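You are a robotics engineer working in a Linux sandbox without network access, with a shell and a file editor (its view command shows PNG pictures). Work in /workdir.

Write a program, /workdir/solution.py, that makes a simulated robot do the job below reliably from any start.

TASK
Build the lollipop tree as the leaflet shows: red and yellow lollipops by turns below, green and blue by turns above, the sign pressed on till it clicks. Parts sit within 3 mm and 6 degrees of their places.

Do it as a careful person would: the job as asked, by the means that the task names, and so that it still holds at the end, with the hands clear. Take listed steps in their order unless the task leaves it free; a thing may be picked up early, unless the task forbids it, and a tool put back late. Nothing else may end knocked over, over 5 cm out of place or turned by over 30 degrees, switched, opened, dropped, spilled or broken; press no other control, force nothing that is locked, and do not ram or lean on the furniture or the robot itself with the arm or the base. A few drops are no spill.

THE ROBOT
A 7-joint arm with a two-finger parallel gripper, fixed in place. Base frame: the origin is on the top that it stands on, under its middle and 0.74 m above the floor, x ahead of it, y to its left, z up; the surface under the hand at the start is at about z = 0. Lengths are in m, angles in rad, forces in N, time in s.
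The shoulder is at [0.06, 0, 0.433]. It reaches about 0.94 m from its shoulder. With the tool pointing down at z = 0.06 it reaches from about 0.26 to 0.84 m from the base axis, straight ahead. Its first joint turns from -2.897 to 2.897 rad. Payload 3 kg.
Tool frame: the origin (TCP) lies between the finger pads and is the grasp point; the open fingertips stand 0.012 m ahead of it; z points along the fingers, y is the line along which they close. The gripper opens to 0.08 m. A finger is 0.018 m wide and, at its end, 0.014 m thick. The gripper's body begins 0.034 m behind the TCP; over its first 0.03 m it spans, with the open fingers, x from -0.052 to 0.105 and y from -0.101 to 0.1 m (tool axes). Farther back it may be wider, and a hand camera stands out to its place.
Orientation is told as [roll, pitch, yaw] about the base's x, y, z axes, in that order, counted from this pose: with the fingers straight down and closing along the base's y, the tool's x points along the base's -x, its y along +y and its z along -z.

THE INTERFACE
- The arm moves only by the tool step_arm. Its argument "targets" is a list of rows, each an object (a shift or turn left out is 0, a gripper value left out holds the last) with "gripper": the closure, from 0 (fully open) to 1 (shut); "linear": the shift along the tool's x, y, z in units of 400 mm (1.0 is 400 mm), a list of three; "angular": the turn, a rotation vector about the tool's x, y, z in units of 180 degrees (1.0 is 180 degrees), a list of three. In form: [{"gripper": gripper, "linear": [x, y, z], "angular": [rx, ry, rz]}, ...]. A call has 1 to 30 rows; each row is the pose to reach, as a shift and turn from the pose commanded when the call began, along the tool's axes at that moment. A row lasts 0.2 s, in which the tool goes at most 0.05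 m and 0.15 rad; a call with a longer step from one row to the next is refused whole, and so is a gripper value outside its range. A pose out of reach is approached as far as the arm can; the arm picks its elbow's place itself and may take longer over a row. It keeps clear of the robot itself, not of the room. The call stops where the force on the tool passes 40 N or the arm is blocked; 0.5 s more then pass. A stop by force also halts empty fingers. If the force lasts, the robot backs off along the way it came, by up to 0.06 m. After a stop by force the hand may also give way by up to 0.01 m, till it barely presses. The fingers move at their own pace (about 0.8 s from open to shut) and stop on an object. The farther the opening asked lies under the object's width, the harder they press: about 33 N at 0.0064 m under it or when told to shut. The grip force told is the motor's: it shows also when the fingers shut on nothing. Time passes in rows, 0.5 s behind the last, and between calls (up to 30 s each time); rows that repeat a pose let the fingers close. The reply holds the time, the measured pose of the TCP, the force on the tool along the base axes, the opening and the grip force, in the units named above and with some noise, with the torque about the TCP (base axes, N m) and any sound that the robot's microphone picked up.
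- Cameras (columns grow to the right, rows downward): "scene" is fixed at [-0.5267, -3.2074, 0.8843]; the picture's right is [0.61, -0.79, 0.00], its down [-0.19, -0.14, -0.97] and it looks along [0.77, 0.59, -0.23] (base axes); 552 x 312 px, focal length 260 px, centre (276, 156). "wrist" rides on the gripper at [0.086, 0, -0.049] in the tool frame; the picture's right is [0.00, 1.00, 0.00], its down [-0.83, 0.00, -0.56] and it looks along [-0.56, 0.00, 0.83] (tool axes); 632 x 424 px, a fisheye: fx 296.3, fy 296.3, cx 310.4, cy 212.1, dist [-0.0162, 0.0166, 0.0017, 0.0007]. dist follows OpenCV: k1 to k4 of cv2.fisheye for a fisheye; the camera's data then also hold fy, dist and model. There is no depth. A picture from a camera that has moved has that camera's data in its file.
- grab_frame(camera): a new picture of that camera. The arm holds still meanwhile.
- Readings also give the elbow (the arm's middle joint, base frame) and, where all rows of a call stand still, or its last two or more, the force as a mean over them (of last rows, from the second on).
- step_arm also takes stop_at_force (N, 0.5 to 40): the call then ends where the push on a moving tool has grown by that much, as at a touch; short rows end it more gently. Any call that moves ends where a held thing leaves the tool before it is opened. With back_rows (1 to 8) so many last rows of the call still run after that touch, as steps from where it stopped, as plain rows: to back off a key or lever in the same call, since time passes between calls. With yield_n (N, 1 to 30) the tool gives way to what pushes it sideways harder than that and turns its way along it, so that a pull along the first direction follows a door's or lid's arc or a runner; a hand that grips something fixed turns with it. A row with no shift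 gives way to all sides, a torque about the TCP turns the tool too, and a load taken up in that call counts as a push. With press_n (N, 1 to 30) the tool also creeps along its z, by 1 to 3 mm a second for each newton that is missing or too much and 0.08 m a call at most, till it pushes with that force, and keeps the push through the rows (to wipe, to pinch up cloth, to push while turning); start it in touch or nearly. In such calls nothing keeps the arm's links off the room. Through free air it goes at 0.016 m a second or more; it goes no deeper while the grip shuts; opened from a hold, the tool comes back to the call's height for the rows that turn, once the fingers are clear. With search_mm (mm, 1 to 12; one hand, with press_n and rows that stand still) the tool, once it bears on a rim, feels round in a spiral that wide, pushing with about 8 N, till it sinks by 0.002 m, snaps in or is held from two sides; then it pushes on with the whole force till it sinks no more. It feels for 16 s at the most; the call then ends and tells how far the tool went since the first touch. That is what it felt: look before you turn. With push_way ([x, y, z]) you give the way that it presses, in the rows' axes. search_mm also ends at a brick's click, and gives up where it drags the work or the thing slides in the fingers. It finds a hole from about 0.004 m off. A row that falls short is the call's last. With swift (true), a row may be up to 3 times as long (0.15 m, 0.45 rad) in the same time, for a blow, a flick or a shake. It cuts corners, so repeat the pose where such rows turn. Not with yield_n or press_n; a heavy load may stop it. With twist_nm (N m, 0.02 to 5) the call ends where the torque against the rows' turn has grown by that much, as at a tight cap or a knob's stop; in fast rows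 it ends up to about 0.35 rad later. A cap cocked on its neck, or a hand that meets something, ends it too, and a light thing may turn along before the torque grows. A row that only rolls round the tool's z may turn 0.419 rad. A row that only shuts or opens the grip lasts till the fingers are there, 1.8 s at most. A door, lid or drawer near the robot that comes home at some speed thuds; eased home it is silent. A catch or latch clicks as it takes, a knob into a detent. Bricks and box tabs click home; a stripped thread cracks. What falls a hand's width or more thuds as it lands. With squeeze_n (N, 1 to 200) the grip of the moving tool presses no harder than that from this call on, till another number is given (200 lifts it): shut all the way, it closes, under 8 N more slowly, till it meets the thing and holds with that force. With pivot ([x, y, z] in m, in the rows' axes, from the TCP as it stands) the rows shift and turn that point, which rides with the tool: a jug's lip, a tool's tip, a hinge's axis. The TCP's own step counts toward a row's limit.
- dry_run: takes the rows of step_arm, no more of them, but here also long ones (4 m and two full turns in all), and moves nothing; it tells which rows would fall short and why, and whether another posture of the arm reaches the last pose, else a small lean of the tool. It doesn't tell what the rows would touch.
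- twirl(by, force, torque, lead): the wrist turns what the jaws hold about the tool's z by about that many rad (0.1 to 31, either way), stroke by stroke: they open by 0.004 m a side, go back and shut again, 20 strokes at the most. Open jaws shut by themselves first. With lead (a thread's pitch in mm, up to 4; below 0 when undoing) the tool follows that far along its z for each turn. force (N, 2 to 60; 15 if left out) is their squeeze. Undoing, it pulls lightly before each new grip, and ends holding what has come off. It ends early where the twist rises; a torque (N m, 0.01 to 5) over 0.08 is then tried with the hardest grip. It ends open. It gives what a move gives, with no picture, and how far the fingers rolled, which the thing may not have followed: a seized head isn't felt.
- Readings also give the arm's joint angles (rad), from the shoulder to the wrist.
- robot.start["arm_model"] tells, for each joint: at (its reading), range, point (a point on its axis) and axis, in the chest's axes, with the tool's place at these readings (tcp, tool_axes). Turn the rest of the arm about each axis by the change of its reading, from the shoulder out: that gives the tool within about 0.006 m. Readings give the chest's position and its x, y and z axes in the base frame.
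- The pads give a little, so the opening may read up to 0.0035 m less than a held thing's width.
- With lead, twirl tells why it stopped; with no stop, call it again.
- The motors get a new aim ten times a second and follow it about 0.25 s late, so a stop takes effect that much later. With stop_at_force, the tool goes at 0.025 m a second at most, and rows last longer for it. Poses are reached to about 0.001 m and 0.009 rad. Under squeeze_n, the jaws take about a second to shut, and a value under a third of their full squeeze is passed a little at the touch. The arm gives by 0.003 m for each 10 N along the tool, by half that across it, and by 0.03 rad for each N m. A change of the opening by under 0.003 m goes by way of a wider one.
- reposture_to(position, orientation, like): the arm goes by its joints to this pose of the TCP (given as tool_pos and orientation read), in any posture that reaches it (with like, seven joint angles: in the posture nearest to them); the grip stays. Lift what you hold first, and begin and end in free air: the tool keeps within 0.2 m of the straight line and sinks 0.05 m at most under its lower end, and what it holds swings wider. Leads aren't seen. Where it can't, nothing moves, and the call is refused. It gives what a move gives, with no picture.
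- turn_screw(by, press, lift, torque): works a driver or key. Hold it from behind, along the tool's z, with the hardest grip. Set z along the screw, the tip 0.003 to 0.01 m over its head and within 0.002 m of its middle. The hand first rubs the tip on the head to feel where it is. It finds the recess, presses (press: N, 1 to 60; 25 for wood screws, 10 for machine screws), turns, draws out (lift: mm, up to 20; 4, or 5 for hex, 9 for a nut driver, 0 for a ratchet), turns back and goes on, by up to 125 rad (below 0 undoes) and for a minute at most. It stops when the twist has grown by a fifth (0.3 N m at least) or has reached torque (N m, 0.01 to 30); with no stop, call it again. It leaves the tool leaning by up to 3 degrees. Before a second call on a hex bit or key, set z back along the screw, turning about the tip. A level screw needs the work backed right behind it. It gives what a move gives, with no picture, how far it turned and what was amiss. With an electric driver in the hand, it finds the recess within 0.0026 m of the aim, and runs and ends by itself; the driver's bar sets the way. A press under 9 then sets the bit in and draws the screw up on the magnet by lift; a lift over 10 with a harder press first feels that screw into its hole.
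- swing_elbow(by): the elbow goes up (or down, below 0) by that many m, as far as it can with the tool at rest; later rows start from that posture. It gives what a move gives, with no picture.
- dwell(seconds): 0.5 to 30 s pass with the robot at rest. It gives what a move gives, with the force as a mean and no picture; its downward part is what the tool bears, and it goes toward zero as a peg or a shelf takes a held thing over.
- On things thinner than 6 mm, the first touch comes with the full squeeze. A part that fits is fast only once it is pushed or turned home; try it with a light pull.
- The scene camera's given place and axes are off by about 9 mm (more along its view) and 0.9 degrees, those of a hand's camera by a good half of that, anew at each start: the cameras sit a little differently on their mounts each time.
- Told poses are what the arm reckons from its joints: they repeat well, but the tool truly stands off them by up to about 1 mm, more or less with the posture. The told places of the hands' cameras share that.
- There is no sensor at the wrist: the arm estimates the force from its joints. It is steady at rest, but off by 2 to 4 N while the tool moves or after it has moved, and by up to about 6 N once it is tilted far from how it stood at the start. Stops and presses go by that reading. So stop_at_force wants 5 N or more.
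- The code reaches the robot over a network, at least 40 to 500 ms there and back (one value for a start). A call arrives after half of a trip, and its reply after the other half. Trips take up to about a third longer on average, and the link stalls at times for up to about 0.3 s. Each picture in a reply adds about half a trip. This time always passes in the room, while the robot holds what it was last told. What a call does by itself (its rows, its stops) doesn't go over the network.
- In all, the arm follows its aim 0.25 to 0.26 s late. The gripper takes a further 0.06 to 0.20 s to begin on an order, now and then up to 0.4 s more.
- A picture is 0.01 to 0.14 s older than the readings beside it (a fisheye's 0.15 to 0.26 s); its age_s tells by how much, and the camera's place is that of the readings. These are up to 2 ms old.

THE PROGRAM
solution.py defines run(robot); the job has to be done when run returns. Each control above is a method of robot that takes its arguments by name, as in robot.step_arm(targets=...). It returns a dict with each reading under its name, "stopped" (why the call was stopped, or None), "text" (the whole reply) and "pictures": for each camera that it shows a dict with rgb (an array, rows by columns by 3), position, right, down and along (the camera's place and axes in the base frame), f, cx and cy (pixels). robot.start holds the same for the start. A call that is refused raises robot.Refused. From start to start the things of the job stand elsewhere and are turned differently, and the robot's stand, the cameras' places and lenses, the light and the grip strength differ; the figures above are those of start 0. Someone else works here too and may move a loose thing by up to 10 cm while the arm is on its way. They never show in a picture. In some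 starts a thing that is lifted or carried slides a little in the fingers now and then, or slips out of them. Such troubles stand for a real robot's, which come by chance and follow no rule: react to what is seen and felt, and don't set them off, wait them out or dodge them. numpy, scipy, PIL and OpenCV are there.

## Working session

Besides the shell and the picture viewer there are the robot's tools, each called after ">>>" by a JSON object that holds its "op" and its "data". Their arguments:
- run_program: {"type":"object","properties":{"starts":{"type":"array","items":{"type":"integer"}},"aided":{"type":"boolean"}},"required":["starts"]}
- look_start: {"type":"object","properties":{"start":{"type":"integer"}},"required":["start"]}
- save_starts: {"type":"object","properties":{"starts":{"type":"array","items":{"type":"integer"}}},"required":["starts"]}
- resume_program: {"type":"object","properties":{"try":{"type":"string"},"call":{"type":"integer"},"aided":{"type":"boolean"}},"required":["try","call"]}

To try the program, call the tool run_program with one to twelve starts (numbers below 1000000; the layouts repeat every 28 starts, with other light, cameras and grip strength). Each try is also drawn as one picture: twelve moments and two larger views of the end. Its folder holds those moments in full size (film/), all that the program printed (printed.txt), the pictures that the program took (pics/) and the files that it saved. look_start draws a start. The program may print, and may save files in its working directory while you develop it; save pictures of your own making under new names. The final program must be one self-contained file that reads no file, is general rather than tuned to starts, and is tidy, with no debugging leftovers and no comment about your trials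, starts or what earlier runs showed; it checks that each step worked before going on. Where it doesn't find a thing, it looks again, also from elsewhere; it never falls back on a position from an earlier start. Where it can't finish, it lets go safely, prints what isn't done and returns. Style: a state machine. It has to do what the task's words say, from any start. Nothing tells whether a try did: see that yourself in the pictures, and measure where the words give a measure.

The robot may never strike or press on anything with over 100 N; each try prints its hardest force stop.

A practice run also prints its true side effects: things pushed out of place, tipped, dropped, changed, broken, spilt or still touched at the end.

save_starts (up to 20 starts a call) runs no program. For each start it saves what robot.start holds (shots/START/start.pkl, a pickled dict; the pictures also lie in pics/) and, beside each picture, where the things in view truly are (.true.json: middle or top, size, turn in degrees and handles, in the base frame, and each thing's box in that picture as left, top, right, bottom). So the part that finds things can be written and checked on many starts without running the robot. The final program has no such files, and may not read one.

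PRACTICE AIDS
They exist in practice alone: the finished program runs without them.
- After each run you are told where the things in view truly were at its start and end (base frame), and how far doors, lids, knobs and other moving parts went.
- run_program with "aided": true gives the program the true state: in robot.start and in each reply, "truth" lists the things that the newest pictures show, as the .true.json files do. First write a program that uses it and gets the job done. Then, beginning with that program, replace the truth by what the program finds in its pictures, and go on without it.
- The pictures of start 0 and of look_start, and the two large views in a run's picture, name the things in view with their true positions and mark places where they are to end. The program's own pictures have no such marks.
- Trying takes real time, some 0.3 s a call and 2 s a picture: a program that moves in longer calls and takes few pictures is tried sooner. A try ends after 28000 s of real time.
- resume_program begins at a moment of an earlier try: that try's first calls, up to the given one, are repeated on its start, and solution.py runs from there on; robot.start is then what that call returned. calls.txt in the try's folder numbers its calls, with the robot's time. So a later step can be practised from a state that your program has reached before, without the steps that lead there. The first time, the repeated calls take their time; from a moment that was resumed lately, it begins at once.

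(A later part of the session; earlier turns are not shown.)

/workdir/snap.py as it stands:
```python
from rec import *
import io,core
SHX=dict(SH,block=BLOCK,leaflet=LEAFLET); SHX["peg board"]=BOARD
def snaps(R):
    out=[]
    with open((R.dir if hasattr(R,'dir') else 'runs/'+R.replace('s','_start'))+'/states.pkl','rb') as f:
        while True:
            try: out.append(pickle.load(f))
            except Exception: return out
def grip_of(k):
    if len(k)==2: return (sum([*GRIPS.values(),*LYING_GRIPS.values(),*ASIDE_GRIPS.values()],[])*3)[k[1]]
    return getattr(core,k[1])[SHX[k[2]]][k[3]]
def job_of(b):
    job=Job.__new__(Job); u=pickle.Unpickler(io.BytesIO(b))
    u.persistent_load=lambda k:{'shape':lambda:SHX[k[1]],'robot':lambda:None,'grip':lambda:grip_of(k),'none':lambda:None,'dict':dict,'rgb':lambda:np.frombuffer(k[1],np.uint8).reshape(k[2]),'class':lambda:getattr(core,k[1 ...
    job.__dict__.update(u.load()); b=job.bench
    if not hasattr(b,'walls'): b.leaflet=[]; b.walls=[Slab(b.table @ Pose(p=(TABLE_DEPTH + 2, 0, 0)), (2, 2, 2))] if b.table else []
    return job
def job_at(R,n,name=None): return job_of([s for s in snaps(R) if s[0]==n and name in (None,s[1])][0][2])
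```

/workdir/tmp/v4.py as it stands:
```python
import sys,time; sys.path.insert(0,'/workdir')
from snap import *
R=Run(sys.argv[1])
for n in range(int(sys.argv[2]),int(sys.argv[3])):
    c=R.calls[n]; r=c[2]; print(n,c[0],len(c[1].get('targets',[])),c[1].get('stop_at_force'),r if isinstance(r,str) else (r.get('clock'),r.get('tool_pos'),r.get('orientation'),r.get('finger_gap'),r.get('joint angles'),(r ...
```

>>> {"op": "run_program", "data": {"starts": [112,113,117,121,127,130,131,132,133,135,136,137]}}

```text
start 112: the program ran to its end; ended at 1078 s after 597 calls; force stops 0; side effects: none; picture: runs/031_start112/film.png
truly, at the start (base frame, m): tree foot middle [0.492, 0.076, 0.093], turned 13.0 degrees; large lollipop middle [0.709, 0.096, 0.055], turned 69.0 degrees; large lollipop middle [0.644, 0.115, 0.055], turned 149.0 degrees; large lollipop middle [0.728, 0.162, 0.055], turned -171.0 degrees; large lollipop middle [0.303, 0.185, 0.055], turned -146.0 degrees; large lollipop middle [0.669, 0.072, 0.055], turned -91.0 degrees; large tier middle [0.262, 0.004, 0.017], turned -18.0 degrees; large lollipop middle [0.752, 0.119, 0.055], turned 29.0 degrees; large lollipop middle [0.256, 0.173, 0.055], turned 54.0 degrees; large lollipop middle [0.291, 0.233, 0.055], turned 94.0 degrees; large lollipop middle [0.686, 0.139, 0.055], turned 149.0 degrees; small tier middle [0.665, -0.045, 0.017], turned -10.0 degrees; spacer tube middle [0.839, -0.059, 0.034], turned 2.0 degrees; swirl sign middle [0.909, -0.056, 0.051], turned 62.0 degrees; lollipop block middle [0.698, 0.117, 0.015], turned 29.0 degrees; leaflet middle [0.64, 0.347, 0.133], turned 4.0 degrees
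truly, at the end (base frame, m): tree foot middle [0.492, 0.076, 0.093], turned 13.0 degrees; large lollipop middle [0.565, 0.06, 0.094], turned 176.0 degrees; large lollipop middle [0.428, 0.035, 0.094], turned 115.0 degrees; large lollipop middle [0.508, 0.149, 0.094], turned -38.0 degrees; large lollipop middle [0.451, 0.139, 0.094], turned 31.0 degrees; large lollipop middle [0.418, 0.092, 0.094], turned 71.0 degrees; large lollipop middle [0.555, 0.117, 0.094], turned 7.0 degrees; large lollipop middle [0.475, 0.003, 0.094], turned -33.0 degrees; large lollipop middle [0.532, 0.013, 0.094], turned 178.0 degrees; large tier middle [0.491, 0.076, 0.057], turned -102.0 degrees; large lollipop middle [0.439, 0.088, 0.172], turned -1.0 degrees; large lollipop middle [0.505, 0.128, 0.172], turned 56.0 degrees; large lollipop middle [0.544, 0.062, 0.172], turned 16.0 degrees; large lollipop middle [0.479, 0.022, 0.172], turned -128.0 degrees; small tier middle [0.492, 0.075, 0.135], turned -14.0 degrees; swirl sign middle [0.492, 0.076, 0.208], turned 166.0 degrees
The red lollipop has slid in the fingers.
The tree is built.
calls 597 clock 1077.6 real 1747 MB 323

start 113: the program ran to its end; ended at 1452 s after 897 calls; force stops 0; side effects: none; picture: runs/031_start113/film.png
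truly, at the start (base frame, m): tree foot middle [0.532, -0.177, 0.093], turned 130.0 degrees; large lollipop middle [0.545, -0.438, 0.055], turned 105.0 degrees; large lollipop middle [0.395, -0.069, 0.055], turned -179.0 degrees; large lollipop middle [0.484, -0.404, 0.055], turned -175.0 degrees; large lollipop middle [0.4, -0.137, 0.055], turned -99.0 degrees; large lollipop middle [0.326, -0.076, 0.055], turned -59.0 degrees; large lollipop middle [0.521, -0.345, 0.055], turned -55.0 degrees; large lollipop middle [0.432, -0.098, 0.055], turned 21.0 degrees; large lollipop middle [0.496, -0.451, 0.055], turned 25.0 degrees; large tier middle [0.736, -0.228, 0.017], turned 126.0 degrees; large lollipop middle [0.358, -0.037, 0.055], turned 141.0 degrees; large lollipop middle [0.532, -0.393, 0.055], turned 145.0 degrees; large lollipop middle [0.472, -0.358, 0.055], turned -175.0 degrees; large lollipop middle [0.363, -0.107, 0.055], turned -99.0 degrees; small tier middle [0.511, 0.023, 0.017], turned 141.0 degrees; spacer tube middle [0.334, 0.109, 0.034], turned 137.0 degrees
truly, at the end (base frame, m): tree foot middle [0.532, -0.177, 0.093], turned 130.0 degrees; large lollipop middle [0.474, -0.128, 0.094], turned 89.0 degrees; large lollipop middle [0.538, -0.252, 0.094], turned -12.0 degrees; large lollipop middle [0.484, -0.235, 0.094], turned -16.0 degrees; large lollipop middle [0.607, -0.171, 0.094], turned 73.0 degrees; large lollipop middle [0.589, -0.226, 0.094], turned 85.0 degrees; large lollipop middle [0.525, -0.102, 0.094], turned 77.0 degrees; large lollipop middle [0.58, -0.12, 0.094], turned 72.0 degrees; large lollipop middle [0.457, -0.184, 0.094], turned 61.0 degrees; large tier middle [0.532, -0.177, 0.057], turned 5.0 degrees;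 large lollipop middle [0.573, -0.213, 0.172], turned 99.0 degrees; large lollipop middle [0.496, -0.218, 0.172], turned 75.0 degrees; large lollipop middle [0.49, -0.142, 0.172], turned 44.0 degrees; large lollipop middle [0.567, -0.136, 0.172], turned -173.0 degrees; small tier middle [0.532, -0.177, 0.135], turned -131.0 degrees; swirl sign middle [0.532, -0.177, 0.208], turned 139.0 degrees
The stick did not meet the bottom of its socket.
The stick did not meet the bottom of its socket.
The stick did not meet the bottom of its socket.
The stick did not meet the bottom of its socket.
The stick did not meet the bottom of its socket.
The stick did not meet the bottom of its socket.
The stick did not meet the bottom of its socket.
The stick did not meet the bottom of its socket.
The stick did not meet the bottom of its socket.
The stick did not meet the bottom of its socket.
The tree is built.
calls 897 clock 1451.9 real 2184 MB 329

start 117: the simulator could not run this start; take another

start 121: the program ran to its end; ended at 1256 s after 567 calls; force stops 0; side effects: none; picture: runs/031_start121/film.png
truly, at the start (base frame, m): tree foot middle [0.474, 0.133, 0.093], turned -9.0 degrees; large lollipop middle [0.22, 0.242, 0.055], turned -38.0 degrees; large lollipop middle [0.756, 0.211, 0.055], turned 12.0 degrees; large lollipop middle [0.289, 0.252, 0.055], turned 42.0 degrees; large lollipop middle [0.737, 0.277, 0.055], turned 92.0 degrees; large lollipop middle [0.822, 0.232, 0.055], turned 132.0 degrees; large lollipop middle [0.296, 0.183, 0.055], turned 162.0 degrees; large lollipop middle [0.714, 0.233, 0.055], turned -148.0 degrees; large lollipop middle [0.251, 0.281, 0.055], turned -118.0 degrees; large tier middle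 [0.286, 0.052, 0.017], turned 4.0 degrees; large lollipop middle [0.798, 0.188, 0.055], turned -28.0 degrees; large lollipop middle [0.258, 0.213, 0.055], turned 2.0 degrees; large lollipop middle [0.326, 0.222, 0.055], turned 42.0 degrees; large lollipop middle [0.779, 0.254, 0.055], turned 92.0 degrees; small tier middle [0.665, -0.003, 0.017], turned 23.0 degrees; spacer tube middle [0.819, 0.032, 0.034], turned -16.0 degrees
truly, at the end (base frame, m): tree foot middle [0.474, 0.133, 0.093], turned -9.0 degrees; large lollipop middle [0.549, 0.125, 0.094], turned 6.0 degrees; large lollipop middle [0.427, 0.193, 0.094], turned -135.0 degrees; large lollipop middle [0.483, 0.208, 0.094], turned -35.0 degrees; large lollipop middle [0.415, 0.086, 0.094], turned -23.0 degrees; large lollipop middle [0.465, 0.059, 0.094], turned -1.0 degrees; large lollipop middle [0.521, 0.075, 0.094], turned 101.0 degrees; large lollipop middle [0.399, 0.143, 0.094], turned 19.0 degrees; large lollipop middle [0.533, 0.18, 0.094], turned 38.0 degrees; large tier middle [0.474, 0.134, 0.057], turned -7.0 degrees; large lollipop middle [0.42, 0.139, 0.172], turned -174.0 degrees; large lollipop middle [0.48, 0.186, 0.172], turned 6.0 degrees; large lollipop middle [0.528, 0.127, 0.172], turned -103.0 degrees; large lollipop middle [0.468, 0.079, 0.172], turned 24.0 degrees; small tier middle [0.474, 0.133, 0.135], turned 173.0 degrees; swirl sign middle [0.474, 0.133, 0.208], turned 174.0 degrees
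The tree is built.
calls 567 clock 1256.2 real 1664 MB 324

start 127: the program ran to its end; ended at 1031 s after 612 calls; force stops 0; side effects: none; picture: runs/031_start127/film.png
truly, at the start (base frame, m): tree foot middle [0.521, 0.286, 0.093], turned -179.0 degrees; large lollipop middle [0.747, 0.107, 0.055], turned 168.0 degrees; large lollipop middle [0.264, 0.175, 0.055], turned -103.0 degrees; large lollipop middle [0.332, 0.165, 0.055], turned -22.0 degrees; large lollipop middle [0.255, 0.107, 0.055], turned 18.0 degrees; large lollipop middle [0.301, 0.205, 0.055], turned 98.0 degrees; large tier middle [0.716, 0.326, 0.017], turned 147.0 degrees; large lollipop middle [0.225, 0.146, 0.055], turned -142.0 degrees; large lollipop middle [0.7, 0.116, 0.055], turned -152.0 degrees; large lollipop middle [0.294, 0.136, 0.055], turned -22.0 degrees; small tier middle [0.333, 0.34, 0.017], turned -164.0 degrees; spacer tube middle [0.167, 0.301, 0.034], turned 179.0 degrees; swirl sign middle [0.097, 0.302, 0.051], turned -121.0 degrees; peg board middle [0.132, 0.302, 0.013], turned 179.0 degrees; lollipop block middle [0.278, 0.156, 0.015], turned -142.0 degrees
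truly, at the end (base frame, m): tree foot middle [0.521, 0.286, 0.093], turned -179.0 degrees; large lollipop middle [0.476, 0.225, 0.094], turned -153.0 degrees; large lollipop middle [0.595, 0.297, 0.094], turned 11.0 degrees; large lollipop middle [0.46, 0.331, 0.094], turned -84.0 degrees; large lollipop middle [0.509, 0.36, 0.094], turned -71.0 degrees; large lollipop middle [0.58, 0.241, 0.094], turned -1.0 degrees; large lollipop middle [0.531, 0.211, 0.094], turned 79.0 degrees; large lollipop middle [0.565, 0.347, 0.094], turned 104.0 degrees; large lollipop middle [0.446, 0.276, 0.094], turned 138.0 degrees; large tier middle [0.52, 0.286, 0.057], turned 53.0 degrees; large lollipop middle [0.555, 0.328, 0.172], turned -25.0 degrees; large lollipop middle [0.479, 0.322, 0.172], turned 55.0 degrees; large lollipop middle [0.485, 0.245, 0.172], turned -174.0 degrees; large lollipop middle [0.562, 0.251, 0.172], turned -94.0 degrees; small tier middle [0.52, 0.286, 0.135], turned -130.0 degrees; swirl sign middle [0.521, 0.286, 0.208], turned -125.0 degrees
The yellow lollipop was not lifted.
The yellow lollipop has slipped out of the fingers.
The tree is built.
calls 612 clock 1030.8 real 1564 MB 342

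start 130: the program ran to its end; ended at 980 s after 594 calls; force stops 0; side effects: none; picture: runs/031_start130/film.png
truly, at the start (base frame, m): tree foot middle [0.55, -0.112, 0.093], turned 149.0 degrees; large lollipop middle [0.674, -0.474, 0.055], turned 124.0 degrees; large lollipop middle [0.359, -0.044, 0.055], turned 166.0 degrees; large lollipop middle [0.606, -0.462, 0.055], turned -156.0 degrees; large lollipop middle [0.347, -0.111, 0.055], turned -114.0 degrees; large lollipop middle [0.29, -0.033, 0.055], turned -74.0 degrees; large lollipop middle [0.62, -0.394, 0.055], turned -36.0 degrees; large lollipop middle [0.387, -0.081, 0.055], turned 6.0 degrees; large lollipop middle [0.633, -0.502, 0.055], turned 44.0 degrees; large tier middle [0.722, -0.229, 0.017], turned 104.0 degrees; large lollipop middle [0.331, -0.004, 0.055], turned 126.0 degrees; large lollipop middle [0.647, -0.435, 0.055], turned 164.0 degrees; large lollipop middle [0.579, -0.423, 0.055], turned -156.0 degrees; large lollipop middle [0.319, -0.072, 0.055], turned -114.0 degrees; small tier middle [0.458, 0.07, 0.017], turned 118.0 degrees; spacer tube middle [0.367, 0.165, 0.034], turned 139.0 degrees
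truly, at the end (base frame, m): tree foot middle [0.55, -0.112, 0.093], turned 149.0 degrees; large lollipop middle [0.487, -0.071, 0.094], turned -50.0 degrees; large lollipop middle [0.624, -0.098, 0.094], turned 8.0 degrees; large lollipop middle [0.509, -0.176, 0.094], turned -8.0 degrees; large lollipop middle [0.565, -0.187, 0.094], turned -14.0 degrees; large lollipop middle [0.592, -0.05, 0.094], turned -65.0 degrees; large lollipop middle [0.535, -0.039, 0.094], turned 178.0 degrees; large lollipop middle [0.613, -0.154, 0.094], turned 143.0 degrees; large lollipop middle [0.477, -0.128, 0.094], turned 158.0 degrees; large tier middle [0.55, -0.113, 0.057], turned -168.0 degrees; large lollipop middle [0.595, -0.143, 0.172], turned 91.0 degrees; large lollipop middle [0.52, -0.158, 0.172], turned -120.0 degrees; large lollipop middle [0.505, -0.083, 0.172], turned -138.0 degrees; large lollipop middle [0.58, -0.068, 0.172], turned -38.0 degrees; small tier middle [0.55, -0.113, 0.135], turned 146.0 degrees; swirl sign middle [0.55, -0.112, 0.208], turned 145.0 degrees
The stick did not meet the bottom of its socket.
The tree is built.
calls 594 clock 979.8 real 1589 MB 269

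start 131: the program ran to its end; ended at 1404 s after 734 calls; force stops 0; side effects: none; picture: runs/031_start131/film.png
truly, at the start (base frame, m): tree foot middle [0.517, -0.153, 0.093], turned 133.0 degrees; large lollipop middle [0.684, -0.47, 0.055], turned 141.0 degrees; large lollipop middle [0.29, -0.001, 0.055], turned 170.0 degrees; large lollipop middle [0.615, -0.478, 0.055], turned -139.0 degrees; large lollipop middle [0.283, -0.069, 0.055], turned -110.0 degrees; large lollipop middle [0.222, 0.005, 0.055], turned -70.0 degrees; large lollipop middle [0.61, -0.409, 0.055], turned -19.0 degrees; large lollipop middle [0.322, -0.036, 0.055], turned 10.0 degrees; large lollipop middle [0.652, -0.509, 0.055], turned 61.0 degrees; large tier middle [0.703, -0.306, 0.017], turned 145.0 degrees; large lollipop middle [0.26, 0.037, 0.055], turned 130.0 degrees; large lollipop middle [0.647, -0.441, 0.055], turned -179.0 degrees; large lollipop middle [0.578, -0.448, 0.055], turned -139.0 degrees; large lollipop middle [0.252, -0.032, 0.055], turned -110.0 degrees; small tier middle [0.453, 0.019, 0.017], turned 118.0 degrees; spacer tube middle [0.364, 0.133, 0.034], turned 149.0 degrees
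truly, at the end (base frame, m): tree foot middle [0.517, -0.153, 0.093], turned 133.0 degrees; large lollipop middle [0.457, -0.107, 0.094], turned 13.0 degrees; large lollipop middle [0.526, -0.228, 0.094], turned 8.0 degrees; large lollipop middle [0.47, -0.212, 0.094], turned -66.0 degrees; large lollipop middle [0.591, -0.143, 0.094], turned -55.0 degrees; large lollipop middle [0.576, -0.199, 0.094], turned -126.0 degrees; large lollipop middle [0.442, -0.163, 0.094], turned -126.0 degrees; large lollipop middle [0.563, -0.093, 0.094], turned -80.0 degrees; large lollipop middle [0.507, -0.078, 0.094], turned -150.0 degrees; large tier middle [0.517, -0.153, 0.057], turned 52.0 degrees; large lollipop middle [0.559, -0.187, 0.172], turned 71.0 degrees; large lollipop middle [0.483, -0.194, 0.172], turned -72.0 degrees; large lollipop middle [0.476, -0.118, 0.172], turned -178.0 degrees; large lollipop middle [0.552, -0.111, 0.172], turned -84.0 degrees; small tier middle [0.517, -0.152, 0.135], turned -40.0 degrees; swirl sign middle [0.517, -0.153, 0.208], turned 141.0 degrees
The stick did not meet the bottom of its socket.
The stick did not meet the bottom of its socket.
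The blue lollipop is not seen in its place.
The tree is built.
calls 734 clock 1404.3 real 2081 MB 335

start 132: the program ran to its end; ended at 1129 s after 684 calls; force stops 0; side effects: none; picture: runs/031_start132/film.png
truly, at the start (base frame, m): tree foot middle [0.482, -0.157, 0.093], turned 140.0 degrees; large lollipop middle [0.654, -0.461, 0.055], turned 168.0 degrees; large lollipop middle [0.375, -0.014, 0.055], turned 172.0 degrees; large lollipop middle [0.597, -0.5, 0.055], turned -112.0 degrees; large lollipop middle [0.371, -0.082, 0.055], turned -108.0 degrees; large lollipop middle [0.306, -0.011, 0.055], turned -68.0 degrees; large lollipop middle [0.56, -0.442, 0.055], turned 8.0 degrees; large lollipop middle [0.408, -0.048, 0.055], turned 12.0 degrees; large lollipop middle [0.644, -0.51, 0.055], turned 88.0 degrees; large tier middle [0.722, -0.276, 0.017], turned 110.0 degrees; large lollipop middle [0.343, 0.023, 0.055], turned 132.0 degrees; large lollipop middle [0.608, -0.453, 0.055], turned -152.0 degrees; large lollipop middle [0.55, -0.491, 0.055], turned -112.0 degrees; large lollipop middle [0.339, -0.046, 0.055], turned -108.0 degrees; small tier middle [0.521, 0.022, 0.017], turned 125.0 degrees; spacer tube middle [0.389, 0.134, 0.034], turned 157.0 degrees
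truly, at the end (base frame, m): tree foot middle [0.482, -0.157, 0.093], turned 140.0 degrees; large lollipop middle [0.425, -0.107, 0.094], turned 54.0 degrees; large lollipop middle [0.486, -0.232, 0.094], turned -97.0 degrees; large lollipop middle [0.432, -0.214, 0.094], turned 167.0 degrees; large lollipop middle [0.557, -0.152, 0.094], turned -126.0 degrees; large lollipop middle [0.532, -0.101, 0.094], turned 178.0 degrees; large lollipop middle [0.476, -0.082, 0.094], turned 176.0 degrees; large lollipop middle [0.538, -0.207, 0.094], turned -16.0 degrees; large lollipop middle [0.406, -0.161, 0.094], turned -46.0 degrees; large tier middle [0.481, -0.157, 0.057], turned 139.0 degrees; large lollipop middle [0.523, -0.193, 0.172], turned 88.0 degrees; large lollipop middle [0.446, -0.197, 0.172], turned 110.0 degrees; large lollipop middle [0.441, -0.121, 0.172], turned -67.0 degrees; large lollipop middle [0.518, -0.116, 0.172], turned 142.0 degrees; small tier middle [0.482, -0.157, 0.135], turned 48.0 degrees; swirl sign middle [0.482, -0.157, 0.208], turned 140.0 degrees
The small tier is not where it was.
The stick did not meet the bottom of its socket.
The stick did not meet the bottom of its socket.
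The tree is built.
calls 684 clock 1128.6 real 1756 MB 343

start 133: the program ran to its end; ended at 1283 s after 750 calls; force stops 0; side effects: none; picture: runs/031_start133/film.png
truly, at the start (base frame, m): tree foot middle [0.563, -0.122, 0.093], turned 118.0 degrees; large lollipop middle [0.552, -0.449, 0.055], turned 110.0 degrees; large lollipop middle [0.29, -0.092, 0.055], turned -164.0 degrees; large lollipop middle [0.489, -0.421, 0.055], turned -170.0 degrees; large lollipop middle [0.313, -0.156, 0.055], turned -84.0 degrees; large lollipop middle [0.225, -0.117, 0.055], turned -44.0 degrees; large lollipop middle [0.52, -0.358, 0.055], turned -50.0 degrees; large lollipop middle [0.333, -0.11, 0.055], turned 36.0 degrees; large lollipop middle [0.505, -0.466, 0.055], turned 30.0 degrees; large tier middle [0.694, -0.287, 0.017], turned 154.0 degrees; large lollipop middle [0.246, -0.071, 0.055], turned 156.0 degrees; large lollipop middle [0.535, -0.405, 0.055], turned 150.0 degrees; large lollipop middle [0.472, -0.375, 0.055], turned -170.0 degrees; large lollipop middle [0.269, -0.136, 0.055], turned -84.0 degrees; small tier middle [0.432, 0.068, 0.017], turned 117.0 degrees; spacer tube middle [0.3, 0.032, 0.034], turned 135.0 degrees
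truly, at the end (base frame, m): tree foot middle [0.563, -0.122, 0.093], turned 118.0 degrees; large lollipop middle [0.489, -0.136, 0.094], turned 148.0 degrees; large lollipop middle [0.626, -0.163, 0.094], turned -23.0 degrees; large lollipop middle [0.549, -0.047, 0.094], turned 88.0 degrees; large lollipop middle [0.605, -0.059, 0.094], turned 22.0 degrees; large lollipop middle [0.578, -0.195, 0.094], turned -153.0 degrees; large lollipop middle [0.521, -0.184, 0.094], turned -62.0 degrees; large lollipop middle [0.637, -0.107, 0.094], turned 75.0 degrees; large lollipop middle [0.501, -0.079, 0.094], turned 28.0 degrees; large tier middle [0.563, -0.121, 0.057], turned 101.0 degrees; large lollipop middle [0.575, -0.175, 0.172], turned 54.0 degrees; large lollipop middle [0.511, -0.134, 0.172], turned 36.0 degrees; large lollipop middle [0.551, -0.069, 0.172], turned 5.0 degrees; large lollipop middle [0.617, -0.11, 0.172], turned 143.0 degrees; small tier middle [0.564, -0.122, 0.135], turned 13.0 degrees; swirl sign middle [0.563, -0.122, 0.208], turned 101.0 degrees
The stick did not meet the bottom of its socket.
The part has left the fingers.
The blue lollipop has slipped out of the fingers.
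The stick did not meet the bottom of its socket.
The tree is built.
calls 750 clock 1282.7 real 1939 MB 349

start 135: the program ran to its end; ended at 1412 s after 867 calls; force stops 0; side effects: none; picture: runs/031_start135/film.png
truly, at the start (base frame, m): tree foot middle [0.527, -0.152, 0.093], turned 149.0 degrees; large lollipop middle [0.626, -0.461, 0.055], turned 98.0 degrees; large lollipop middle [0.319, -0.083, 0.055], turned 156.0 degrees; large lollipop middle [0.57, -0.42, 0.055], turned 178.0 degrees; large lollipop middle [0.296, -0.147, 0.055], turned -124.0 degrees; large lollipop middle [0.253, -0.06, 0.055], turned -84.0 degrees; large lollipop middle [0.614, -0.366, 0.055], turned -62.0 degrees; large lollipop middle [0.34, -0.125, 0.055], turned -4.0 degrees; large lollipop middle [0.577, -0.468, 0.055], turned 18.0 degrees; large tier middle [0.713, -0.264, 0.017], turned 119.0 degrees; large lollipop middle [0.298, -0.038, 0.055], turned 116.0 degrees; large lollipop middle [0.619, -0.414, 0.055], turned 138.0 degrees; large lollipop middle [0.564, -0.372, 0.055], turned 178.0 degrees; large lollipop middle [0.274, -0.103, 0.055], turned -124.0 degrees; small tier middle [0.453, 0.015, 0.017], turned 123.0 degrees; spacer tube middle [0.376, 0.101, 0.034], turned 123.0 degrees
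truly, at the end (base frame, m): tree foot middle [0.527, -0.152, 0.093], turned 149.0 degrees; large lollipop middle [0.454, -0.169, 0.094], turned 118.0 degrees; large lollipop middle [0.591, -0.192, 0.094], turned -45.0 degrees; large lollipop middle [0.51, -0.078, 0.094], turned -125.0 degrees; large lollipop middle [0.567, -0.088, 0.094], turned 152.0 degrees; large lollipop middle [0.543, -0.225, 0.094], turned 131.0 degrees; large lollipop middle [0.487, -0.216, 0.094], turned 176.0 degrees; large lollipop middle [0.6, -0.135, 0.094], turned -180.0 degrees; large lollipop middle [0.463, -0.112, 0.094], turned 135.0 degrees; large tier middle [0.527, -0.152, 0.057], turned 58.0 degrees; large lollipop middle [0.58, -0.142, 0.172], turned 87.0 degrees; large lollipop middle [0.516, -0.099, 0.172], turned -132.0 degrees; large lollipop middle [0.473, -0.163, 0.172], turned 55.0 degrees; large lollipop middle [0.537, -0.206, 0.172], turned -128.0 degrees; small tier middle [0.526, -0.153, 0.135], turned -79.0 degrees; spacer tube middle [0.527, -0.152, 0.096], turned 135.0 degrees
The spacer was not lifted.
The spacer has slipped out of the fingers.
The stick did not meet the bottom of its socket.
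The stick did not meet the bottom of its socket.
The stick did not meet the bottom of its socket.
The red lollipop has slid in the fingers.
The red lollipop is not clearly seen in the fingers.
The red lollipop is not clearly seen in the fingers.
The red lollipop is not clearly seen in the fingers.
The part has left the fingers.
The blue lollipop has slipped out of the fingers.
The stick did not meet the bottom of its socket.
The blue lollipop has slid in the fingers.
The tree is built.
calls 867 clock 1411.7 real 2073 MB 329

start 136: the program ran to its end; ended at 985 s after 584 calls; force stops 0; side effects: none; picture: runs/031_start136/film.png
truly, at the start (base frame, m): tree foot middle [0.539, 0.023, 0.093], turned 8.0 degrees; large lollipop middle [0.281, 0.158, 0.055], turned 5.0 degrees; large lollipop middle [0.324, 0.213, 0.055], turned 85.0 degrees; large lollipop middle [0.798, 0.194, 0.055], turned 88.0 degrees; large lollipop middle [0.377, 0.168, 0.055], turned -155.0 degrees; large lollipop middle [0.772, 0.152, 0.055], turned -152.0 degrees; large lollipop middle [0.277, 0.208, 0.055], turned -75.0 degrees; large tier middle [0.317, -0.018, 0.017], turned 3.0 degrees; large lollipop middle [0.328, 0.164, 0.055], turned 45.0 degrees; large lollipop middle [0.372, 0.217, 0.055], turned 85.0 degrees; large lollipop middle [0.839, 0.169, 0.055], turned 88.0 degrees; small tier middle [0.701, -0.057, 0.017], turned 14.0 degrees; spacer tube middle [0.837, -0.087, 0.034], turned 38.0 degrees; swirl sign middle [0.892, -0.044, 0.051], turned 98.0 degrees
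truly, at the end (base frame, m): tree foot middle [0.539, 0.023, 0.093], turned 8.0 degrees; large lollipop middle [0.609, -0.002, 0.094], turned -162.0 degrees; large lollipop middle [0.506, 0.092, 0.094], turned 127.0 degrees; large lollipop middle [0.512, -0.047, 0.094], turned 96.0 degrees; large lollipop middle [0.47, -0.008, 0.094], turned -5.0 degrees; large lollipop middle [0.565, 0.094, 0.094], turned -159.0 degrees; large lollipop middle [0.607, 0.055, 0.094], turned 91.0 degrees; large lollipop middle [0.468, 0.05, 0.094], turned 6.0 degrees; large lollipop middle [0.57, -0.045, 0.094], turned 173.0 degrees; large tier middle [0.538, 0.024, 0.057], turned 25.0 degrees; large lollipop middle [0.487, 0.04, 0.172], turned 165.0 degrees; large lollipop middle [0.556, 0.074, 0.172], turned 58.0 degrees; large lollipop middle [0.59, 0.007, 0.172], turned 58.0 degrees; large lollipop middle [0.522, -0.029, 0.172], turned 153.0 degrees; small tier middle [0.538, 0.023, 0.135], turned -18.0 degrees; swirl sign middle [0.539, 0.023, 0.208], turned -20.0 degrees
The green lollipop has slid in the fingers.
The stick did not meet the bottom of its socket.
The tree is built.
calls 584 clock 984.8 real 1667 MB 327

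start 137: the program ran to its end; ended at 1048 s after 566 calls; force stops 0; side effects: none; picture: runs/031_start137/film.png
truly, at the start (base frame, m): tree foot middle [0.499, 0.036, 0.093], turned 11.0 degrees; large lollipop middle [0.697, 0.107, 0.055], turned 28.0 degrees; large lollipop middle [0.25, 0.24, 0.055], turned 87.0 degrees; large lollipop middle [0.661, 0.164, 0.055], turned 108.0 degrees; large lollipop middle [0.755, 0.145, 0.055], turned 148.0 degrees; large lollipop middle [0.304, 0.196, 0.055], turned -153.0 degrees; large lollipop middle [0.651, 0.115, 0.055], turned -132.0 degrees; large tier middle [0.295, -0.074, 0.017], turned -3.0 degrees; large lollipop middle [0.745, 0.096, 0.055], turned -12.0 degrees; large lollipop middle [0.255, 0.191, 0.055], turned 47.0 degrees; large lollipop middle [0.298, 0.245, 0.055], turned 87.0 degrees; large lollipop middle [0.708, 0.155, 0.055], turned 108.0 degrees; small tier middle [0.697, -0.083, 0.017], turned 3.0 degrees; spacer tube middle [0.854, 0.067, 0.034], turned -1.0 degrees; swirl sign middle [0.924, 0.065, 0.051], turned 59.0 degrees; lollipop block middle [0.703, 0.13, 0.015], turned -12.0 degrees
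truly, at the end (base frame, m): tree foot middle [0.499, 0.036, 0.093], turned 11.0 degrees; large lollipop middle [0.532, -0.032, 0.094], turned 167.0 degrees; large lollipop middle [0.474, -0.035, 0.094], turned 58.0 degrees; large lollipop middle [0.566, 0.069, 0.094], turned 62.0 degrees; large lollipop middle [0.428, 0.061, 0.094], turned -70.0 degrees; large lollipop middle [0.431, 0.003, 0.094], turned 48.0 degrees; large lollipop middle [0.523, 0.107, 0.094], turned 80.0 degrees; large lollipop middle [0.466, 0.103, 0.094], turned 158.0 degrees; large lollipop middle [0.57, 0.011, 0.094], turned -140.0 degrees; large tier middle [0.499, 0.036, 0.057], turned 26.0 degrees; large lollipop middle [0.452, 0.008, 0.172], turned 160.0 degrees; large lollipop middle [0.527, -0.011, 0.172], turned -53.0 degrees; large lollipop middle [0.547, 0.062, 0.172], turned 70.0 degrees; large lollipop middle [0.472, 0.082, 0.172], turned 95.0 degrees; small tier middle [0.5, 0.035, 0.135], turned -150.0 degrees; swirl sign middle [0.499, 0.036, 0.208], turned -153.0 degrees
The tree is built.
calls 566 clock 1048.0 real 1627 MB 261
```

View /workdir/runs/031_start135/film.png

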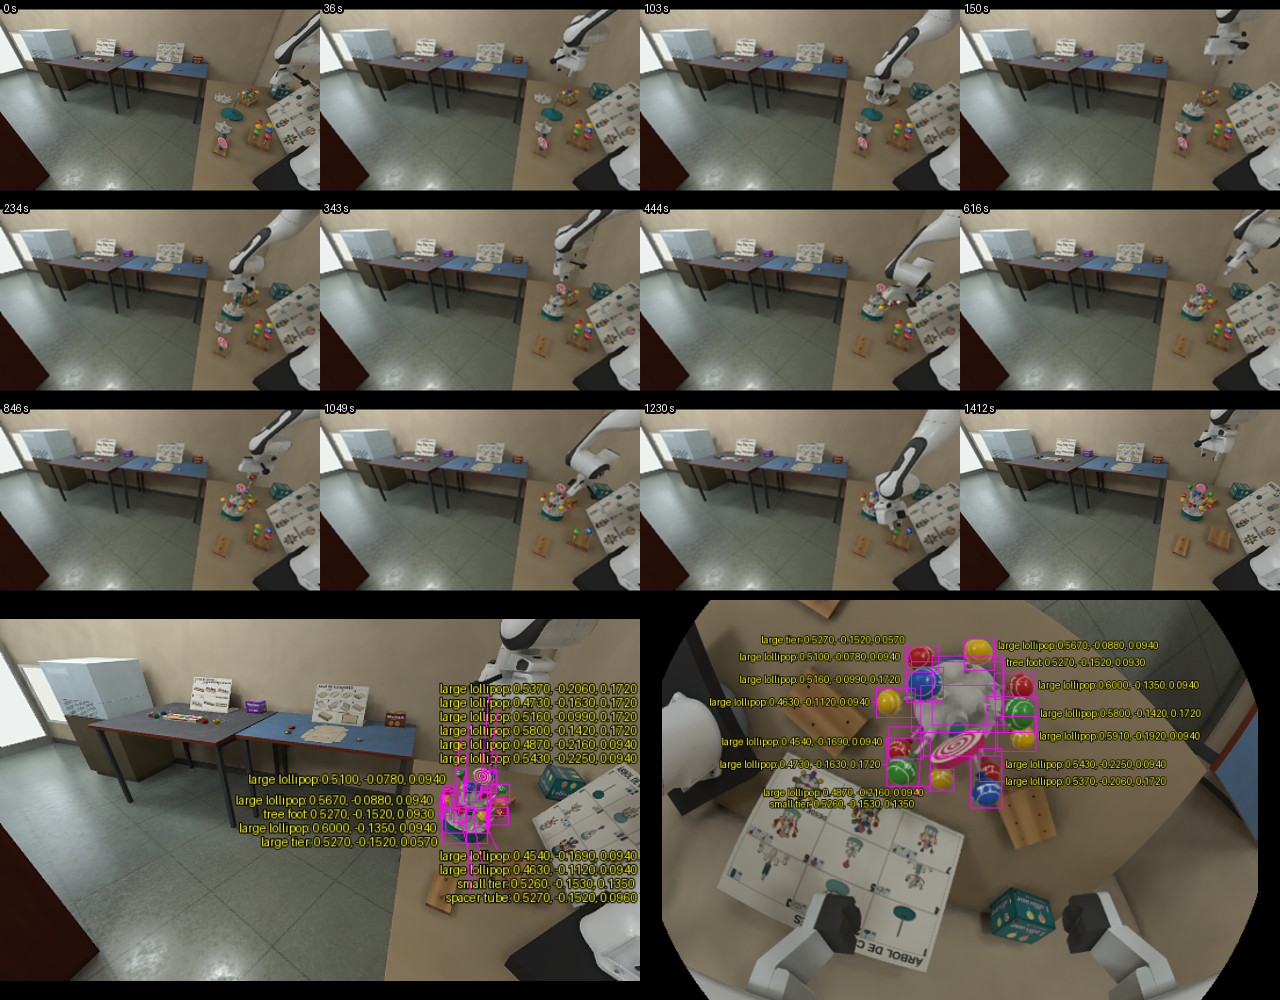

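```bash
cd /workdir; ls runs/031_start135 runs/031_start135/film; ls runs/031_start117 2>/dev/null; grep -n "SETBACK" -B8 runs/031_start113/log.txt | grep -v "fit@.*held\|travel" | cut -c1-150 | head -120
```

```text
runs/031_start135:
calls.txt
film
film.png
fits.pkl
log.txt
pics
printed.txt
rec.pkl
solution.py
states.pkl

runs/031_start135/film:
00_0s.png
01_36s.png
02_103s.png
03_150s.png
04_234s.png
05_343s.png
06_444s.png
07_616s.png
08_846s.png
09_1049s.png
10_1230s.png
11_1412s.png
333-   fit@316 large tier x1 score 0.90 shift [0.8, -0.6, 0.1] turn [0.6, 1.5, -1.2]
334-   has_moved False
335-   fit@318 large tier x1 score 0.82 shift [-0.4, -0.3, -0.0] turn [0.2, 1.5, 0.1]
336-   has_moved False
337-   fit@320 large tier x1 score 0.82 shift [0.4, 0.1, -0.2] turn [0.3, 1.6, -0.2]
338-[321] t=557 plant red lollipop
339-   call 322 step_arm stopped: stopped in row 10: the force on the tool changed by as much  heard: None [1.4, -0.9, -0.4]
340-   push 18.5
341:   SETBACK The stick did not meet the bottom of its socket. | stopped in row 10: the force on the tool changed by as much as was ask
--
369-   has_moved False
370-   fit@340 large tier x1 score 0.93 shift [0.3, 0.7, -0.0] turn [0.2, 1.3, -0.1]
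371-   has_moved False
372-   fit@342 large tier x1 score 0.94 shift [0.0, -0.3, -0.1] turn [0.4, 1.5, -0.1]
373-   has_moved False
374-   fit@344 large tier x1 score 0.94 shift [-0.4, 0.3, -0.0] turn [0.2, 1.3, 0.3]
375-[345] t=584 plant red lollipop
376-   push -6.6
377:   SETBACK The stick did not meet the bottom of its socket. | 
--
523-   fit@469 large tier x1 score 1.00 shift [-0.3, -0.7, -0.1] turn [0.4, -1.1, -0.3]
524-   has_moved False
525-   fit@471 large tier x1 score 1.00 shift [-0.1, 0.4, -0.1] turn [0.2, -1.0, 0.6]
526-   has_moved False
527-   fit@473 large tier x1 score 1.00 shift [0.2, 0.0, -0.0] turn [0.3, -0.9, -0.0]
528-[474] t=776 plant red lollipop
529-   call 475 step_arm stopped: stopped in row 8: the force on the tool changed by as much a heard: None [1.7, -0.6, 0.9]
530-   push 19.8
531:   SETBACK The stick did not meet the bottom of its socket. | stopped in row 8: the force on the tool changed by as much as was aske
--
635-   fit@559 small tier x1 score 0.84 shift [0.2, 0.1, -0.1] turn [-2.5, 0.4, -1.0]
636-   has_moved False
637-   fit@561 small tier x1 score 0.80 shift [-0.5, -0.3, 0.0] turn [0.4, 0.1, 2.4]
638-   fit@561 small tier x8 score 0.86 shift [-0.1, 0.4, -0.1] turn [-2.7, -0.9, 44.9]
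639-   has_moved False
640-   fit@563 small tier x1 score 0.86 shift [0.6, 0.5, -0.1] turn [-2.8, 0.3, -2.2]
641-[564] t=915 plant blue lollipop
642-   push -6.5
643:   SETBACK The stick did not meet the bottom of its socket. | 
--
665-   has_moved False
666-   fit@579 small tier x1 score 0.70 shift [-0.4, -0.4, 0.0] turn [1.1, 1.1, -0.8]
667-   fit@579 small tier x8 score 0.73 shift [-0.2, 0.0, 0.0] turn [-0.7, 0.4, 49.7]
668-   has_moved False
669-   fit@581 small tier x1 score 0.71 shift [0.1, 0.2, 0.0] turn [1.1, 1.2, 0.7]
670-   fit@581 small tier x8 score 0.67 shift [0.1, -0.1, 0.0] turn [2.2, 1.7, 75.9]
671-[582] t=942 plant blue lollipop
672-   push -7.3
673:   SETBACK The stick did not meet the bottom of its socket. | 
--
691-   has_moved False
692-   fit@595 small tier x1 score 0.89 shift [-0.0, -0.1, -0.2] turn [-2.4, 0.3, -0.9]
693-   has_moved False
694-   fit@597 small tier x1 score 0.85 shift [0.2, 0.1, -0.2] turn [-2.5, 0.3, -0.1]
695-   has_moved False
696-   fit@599 small tier x1 score 0.85 shift [-0.2, 0.2, -0.2] turn [-2.6, 0.3, 0.0]
697-[600] t=965 plant blue lollipop
698-   push -7.5
699:   SETBACK The stick did not meet the bottom of its socket. | 
--
728-   fit@637 small tier x1 score 0.83 shift [0.9, -0.3, -0.0] turn [-2.8, 0.2, -0.9]
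729-   fit@639 small tier x1 score 0.78 shift [0.1, -0.4, 0.0] turn [-1.9, 0.0, 0.5]
730-   fit@639 small tier x8 score 0.78 shift [0.1, -0.4, 0.0] turn [-1.9, -0.7, 45.5]
731-   fit@641 small tier x1 score 0.80 shift [-0.9, 0.3, -0.1] turn [-0.2, 1.4, 1.8]
732-   fit@643 small tier x1 score 0.77 shift [1.0, 0.3, -0.1] turn [-2.9, -0.2, -2.5]
733-   fit@643 small tier x8 score 0.77 shift [1.0, 0.3, -0.1] turn [-2.7, -1.3, 42.5]
734-[644] t=1036 plant blue lollipop
735-   push -6.5
736:   SETBACK The stick did not meet the bottom of its socket. | 
--
754-   has_moved False
755-   fit@657 small tier x1 score 0.84 shift [0.4, -0.1, -0.1] turn [-2.4, 0.1, -0.3]
756-   has_moved False
757-   fit@659 small tier x1 score 0.86 shift [-0.2, 0.0, -0.0] turn [-2.6, 0.5, 0.1]
758-   has_moved False
759-   fit@661 small tier x1 score 0.84 shift [0.1, 0.1, 0.0] turn [-2.4, 0.1, 0.0]
760-[662] t=1058 plant blue lollipop
761-   push -7.1
762:   SETBACK The stick did not meet the bottom of its socket. | 
--
780-   has_moved False
781-   fit@675 small tier x1 score 0.81 shift [0.1, 0.3, -0.1] turn [-2.7, 0.1, 0.3]
782-   has_moved False
783-   fit@677 small tier x1 score 0.88 shift [0.2, 0.4, -0.1] turn [-2.0, -0.0, 0.3]
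784-   has_moved False
785-   fit@679 small tier x1 score 0.84 shift [-0.6, -0.0, -0.2] turn [-2.8, 0.1, 0.0]
786-[680] t=1081 plant blue lollipop
787-   push -7.3
788:   SETBACK The stick did not meet the bottom of its socket. | 
--
827-   has_moved False
828-   fit@724 small tier x1 score 0.72 shift [0.4, -0.4, -0.0] turn [0.0, 0.3, 0.1]
829-   fit@724 small tier x8 score 0.76 shift [0.1, 0.2, -0.1] turn [-2.0, -0.8, 47.3]
830-   has_moved False
831-   fit@726 small tier x1 score 0.76 shift [-0.8, 0.2, -0.0] turn [0.5, 0.8, -0.5]
832-   fit@726 small tier x8 score 0.77 shift [-0.8, 0.2, 0.0] turn [0.1, 0.9, 44.4]
833-[727] t=1158 plant blue lollipop
834-   push -7.4
835:   SETBACK The stick did not meet the bottom of its socket. | 
```

```bash
cd /workdir; awk '/^\[5[3-9][0-9]\]/{p=1} /^\[79[0-9]\]/{p=0} p' runs/031_start113/log.txt | grep -v "fit@\|travel\|has_moved" | cut -c1-190 | head -120; python3 tmp/v4.py 031s113 556 568
```

```text
[530] t=867 release green lollipop
[532] t=870 check green lollipop
[533] t=870 choose green lollipop
   route blue lollipop [532.0, -391.2, 89.0] (small tier 2.0) ( 2.44 (0.0 0.0) 0.0 0.0) 0.32 [-0.69  0.51 -0.    1.98 -0.    0.65 -3.14] 9.9s
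[533] t=870 approach blue lollipop
[543] t=892 grasp blue lollipop
[546] t=896 gauge blue lollipop
   along_streak 0.57
   gauged [-46.1, -12.7, -14.6]
   along_streak 0.48
   gauged [-47.2, 6.3, -14.6]
   along_streak 0.5
   gauged [-46.1, -12.4, -14.5]
[553] t=903 carry blue lollipop
   route blue lollipop [530.2, -391.8, 89.2] (small tier 2.0) 5.41 0.66 [-0.72  0.32  0.04  2.08  0.42  1.34 -0.34] 4.8s
[555] t=907 align blue lollipop
[564] t=915 plant blue lollipop
   push -6.5
   SETBACK The stick did not meet the bottom of its socket. | 
[565] t=919 recover blue lollipop
[566] t=922 gauge blue lollipop
   along_streak 0.18
   gauged None
   along_streak 0.56
   gauged [-0.3, -0.2, -0.1]
[571] t=929 carry blue lollipop
   route blue lollipop [530.2, -391.8, 89.2] (small tier 2.0) 6.11 1.19 [-0.57  0.28  0.01  2.1   0.11  1.24 -0.75] 7.1s
[573] t=934 align blue lollipop
[582] t=942 plant blue lollipop
   push -7.3
   SETBACK The stick did not meet the bottom of its socket. | 
[583] t=947 recover blue lollipop
[584] t=950 gauge blue lollipop
   along_streak 0.27
   gauged None
   along_streak 0.56
   gauged [0.7, -0.1, 0.6]
[589] t=954 carry blue lollipop
   route blue lollipop [530.2, -391.8, 89.2] (small tier 2.0) 5.59 1.82 [-0.69  0.38  0.03  1.99  0.34  1.41 -0.39] 4.7s
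[591] t=958 align blue lollipop
[600] t=965 plant blue lollipop
   push -7.5
   SETBACK The stick did not meet the bottom of its socket. | 
[601] t=969 recover blue lollipop
[602] t=973 survey blue lollipop
[603] t=973 search blue lollipop
[628] t=1002 take_stock blue lollipop
   loose [('blue l', [362.8, -106.6, 89.0]), ('green ', [358.0, -36.9, 89.0])] foot [532.2, -176.0, 0.0] err [4.1, 3.5, -4.2, -3.8, -0.2, 3.1] stack [-1, -130, -30, 52, -41] filled 9 leaflet
[628] t=1002 gauge blue lollipop
   along_streak 0.64
   gauged [45.0, 11.2, 14.9]
   along_streak 0.53
   gauged [-0.3, 1.0, 0.0]
[633] t=1024 carry blue lollipop
   route blue lollipop [530.2, -391.8, 89.2] (small tier 2.0) 6.11 2.29 [-0.58  0.32  0.01  2.04  0.11  1.29 -0.76] 2.1s
[635] t=1028 align blue lollipop
[644] t=1036 plant blue lollipop
   push -6.5
   SETBACK The stick did not meet the bottom of its socket. | 
[645] t=1040 recover blue lollipop
[646] t=1043 gauge blue lollipop
   along_streak 0.27
   gauged None
   along_streak 0.58
   gauged [0.1, -0.6, 0.1]
[651] t=1047 carry blue lollipop
   route blue lollipop [530.2, -391.8, 89.2] (small tier 2.0) 5.06 1.96 [-0.79  0.32  0.05  2.12  0.6   1.32 -0.16] 2.9s
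[653] t=1051 align blue lollipop
[662] t=1058 plant blue lollipop
   push -7.1
   SETBACK The stick did not meet the bottom of its socket. | 
[663] t=1063 recover blue lollipop
[664] t=1066 gauge blue lollipop
   along_streak 0.28
   gauged None
   along_streak 0.46
   gauged [-0.9, 0.2, -0.5]
[669] t=1070 carry blue lollipop
   route blue lollipop [530.2, -391.8, 89.2] (small tier 2.0) 5.59 16.81 [-0.69  0.34  0.03  2.04  0.33  1.36 -0.46] 3.0s
[671] t=1074 align blue lollipop
[680] t=1081 plant blue lollipop
   push -7.3
   SETBACK The stick did not meet the bottom of its socket. | 
[681] t=1086 recover blue lollipop
[682] t=1089 survey blue lollipop
[683] t=1089 search blue lollipop
[708] t=1119 take_stock blue lollipop
   loose [('blue l', [362.7, -106.0, 89.0]), ('green ', [357.7, -36.7, 89.0])] foot [532.3, -175.8, 0.0] err [4.1, 3.5, -4.2, -3.8, -0.2, 3.1] stack [-1, -130, -30, 52, -40] filled 9 leaflet
[708] t=1119 gauge blue lollipop
   along_streak 0.63
   gauged [44.9, 11.2, 15.2]
   along_streak 0.49
   gauged [13.3, 5.9, 7.8]
   along_streak 0.55
   gauged [-0.4, 0.9, -0.1]
[716] t=1147 carry blue lollipop
   route blue lollipop [530.2, -391.8, 89.2] (small tier 2.0) 6.11 17.31 [-0.58  0.33  0.01  2.03  0.1   1.3  -0.76] 3.1s
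[718] t=1150 align blue lollipop
[727] t=1158 plant blue lollipop
   push -7.4
   SETBACK The stick did not meet the bottom of its socket. | 
[728] t=1163 recover blue lollipop
[729] t=1166 lay_down blue lollipop
   call 734 step_arm stopped: stopped in row 12: the force on the tool changed by as much  heard: None [3.4, -1.7, -1.6]
   laid [485.8, 69.8, 16.0][0.98 0.12 0.16] 0.04 20.5s
[737] t=1185 survey blue lollipop
[739] t=1186 search blue lollipop
[773] t=1226 take_stock blue lollipop
   loose [('blue l', [362.9, -105.4, 89.0]), ('green ', [357.5, -35.6, 89.0]), ('blue l!', [478.5, 21.5, 16.0])] foot [532.1, -175.5, 0.0] err [4.1, 3.5, -4.2, -3.8, -0.2, 3.1] stack [-1, -1
[773] t=1226 choose blue lollipop
   route blue lollipop [478.5, 21.5, 16.0] (small tier 2.0) ( 4.54 (0.6 0.0) 0.0 1.0) 1.3 [ 0.07  0.97 -0.    1.31 -0.02  1.68  0.22] 2.3s
[773] t=1226 approach blue lollipop
[782] t=1270 grasp blue lollipop
[785] t=1276 gauge blue lollipop
   along_streak 0.84
   gauged [0.1, 0.2, 0.5]
[786] t=1276 carry blue lollipop
   route blue lollipop [479.8, 20.7, 16.0] (small tier 2.0) 4.89 0.14 [-0.89  0.21  0.05  2.33  1.07  1.15 -2.49] 6.5s
556 step_arm 2 12.0 (907.8, [0.4709, -0.2355, 0.2694], [0.546, 0.466, -0.435], 0.0303, [-0.674, 0.326, -0.009, 2.073, 0.436, 1.346, -0.349], '')
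557 grab_frame 0 None (None, None, None, None, None, '')
558 step_arm 6 12.0 (910.4, [0.4844, -0.2302, 0.2322], [0.547, 0.478, -0.407], 0.0303, [-0.693, 0.424, 0.042, 2.035, 0.422, 1.293, -0.351], '')
559 grab_frame 0 None (None, None, None, None, None, '')
560 step_arm 2 12.0 (911.7, [0.4827, -0.2297, 0.2318], [0.557, 0.471, -0.41], 0.0303, [-0.698, 0.419, 0.044, 2.046, 0.435, 1.288, -0.363], '')
561 grab_frame 0 None (None, None, None, None, None, '')
562 step_arm 2 12.0 (913.3, [0.4886, -0.2364, 0.2311], [0.581, 0.522, -0.367], 0.0303, [-0.7, 0.48, 0.042, 1.955, 0.408, 1.375, -0.351], '')
563 grab_frame 0 None (None, None, None, None, None, '')
564 step_arm 2 12.0 (914.7, [0.4828, -0.2296, 0.2308], [0.552, 0.466, -0.414], 0.0303, [-0.695, 0.417, 0.042, 2.051, 0.435, 1.278, -0.363], '')
565 step_arm 19 6.0 (919.1, [0.4915, -0.2201, 0.1969], [0.552, 0.468, -0.412], 0.0303, [-0.679, 0.489, 0.052, 2.042, 0.452, 1.213, -0.37], '')
566 step_arm 13 None (922.3, [0.4712, -0.2352, 0.2704], [0.544, 0.468, -0.431], 0.0303, [-0.702, 0.326, 0.023, 2.072, 0.424, 1.344, -0.34], '')
567 grab_frame 0 None (None, None, None, None, None, '')
```

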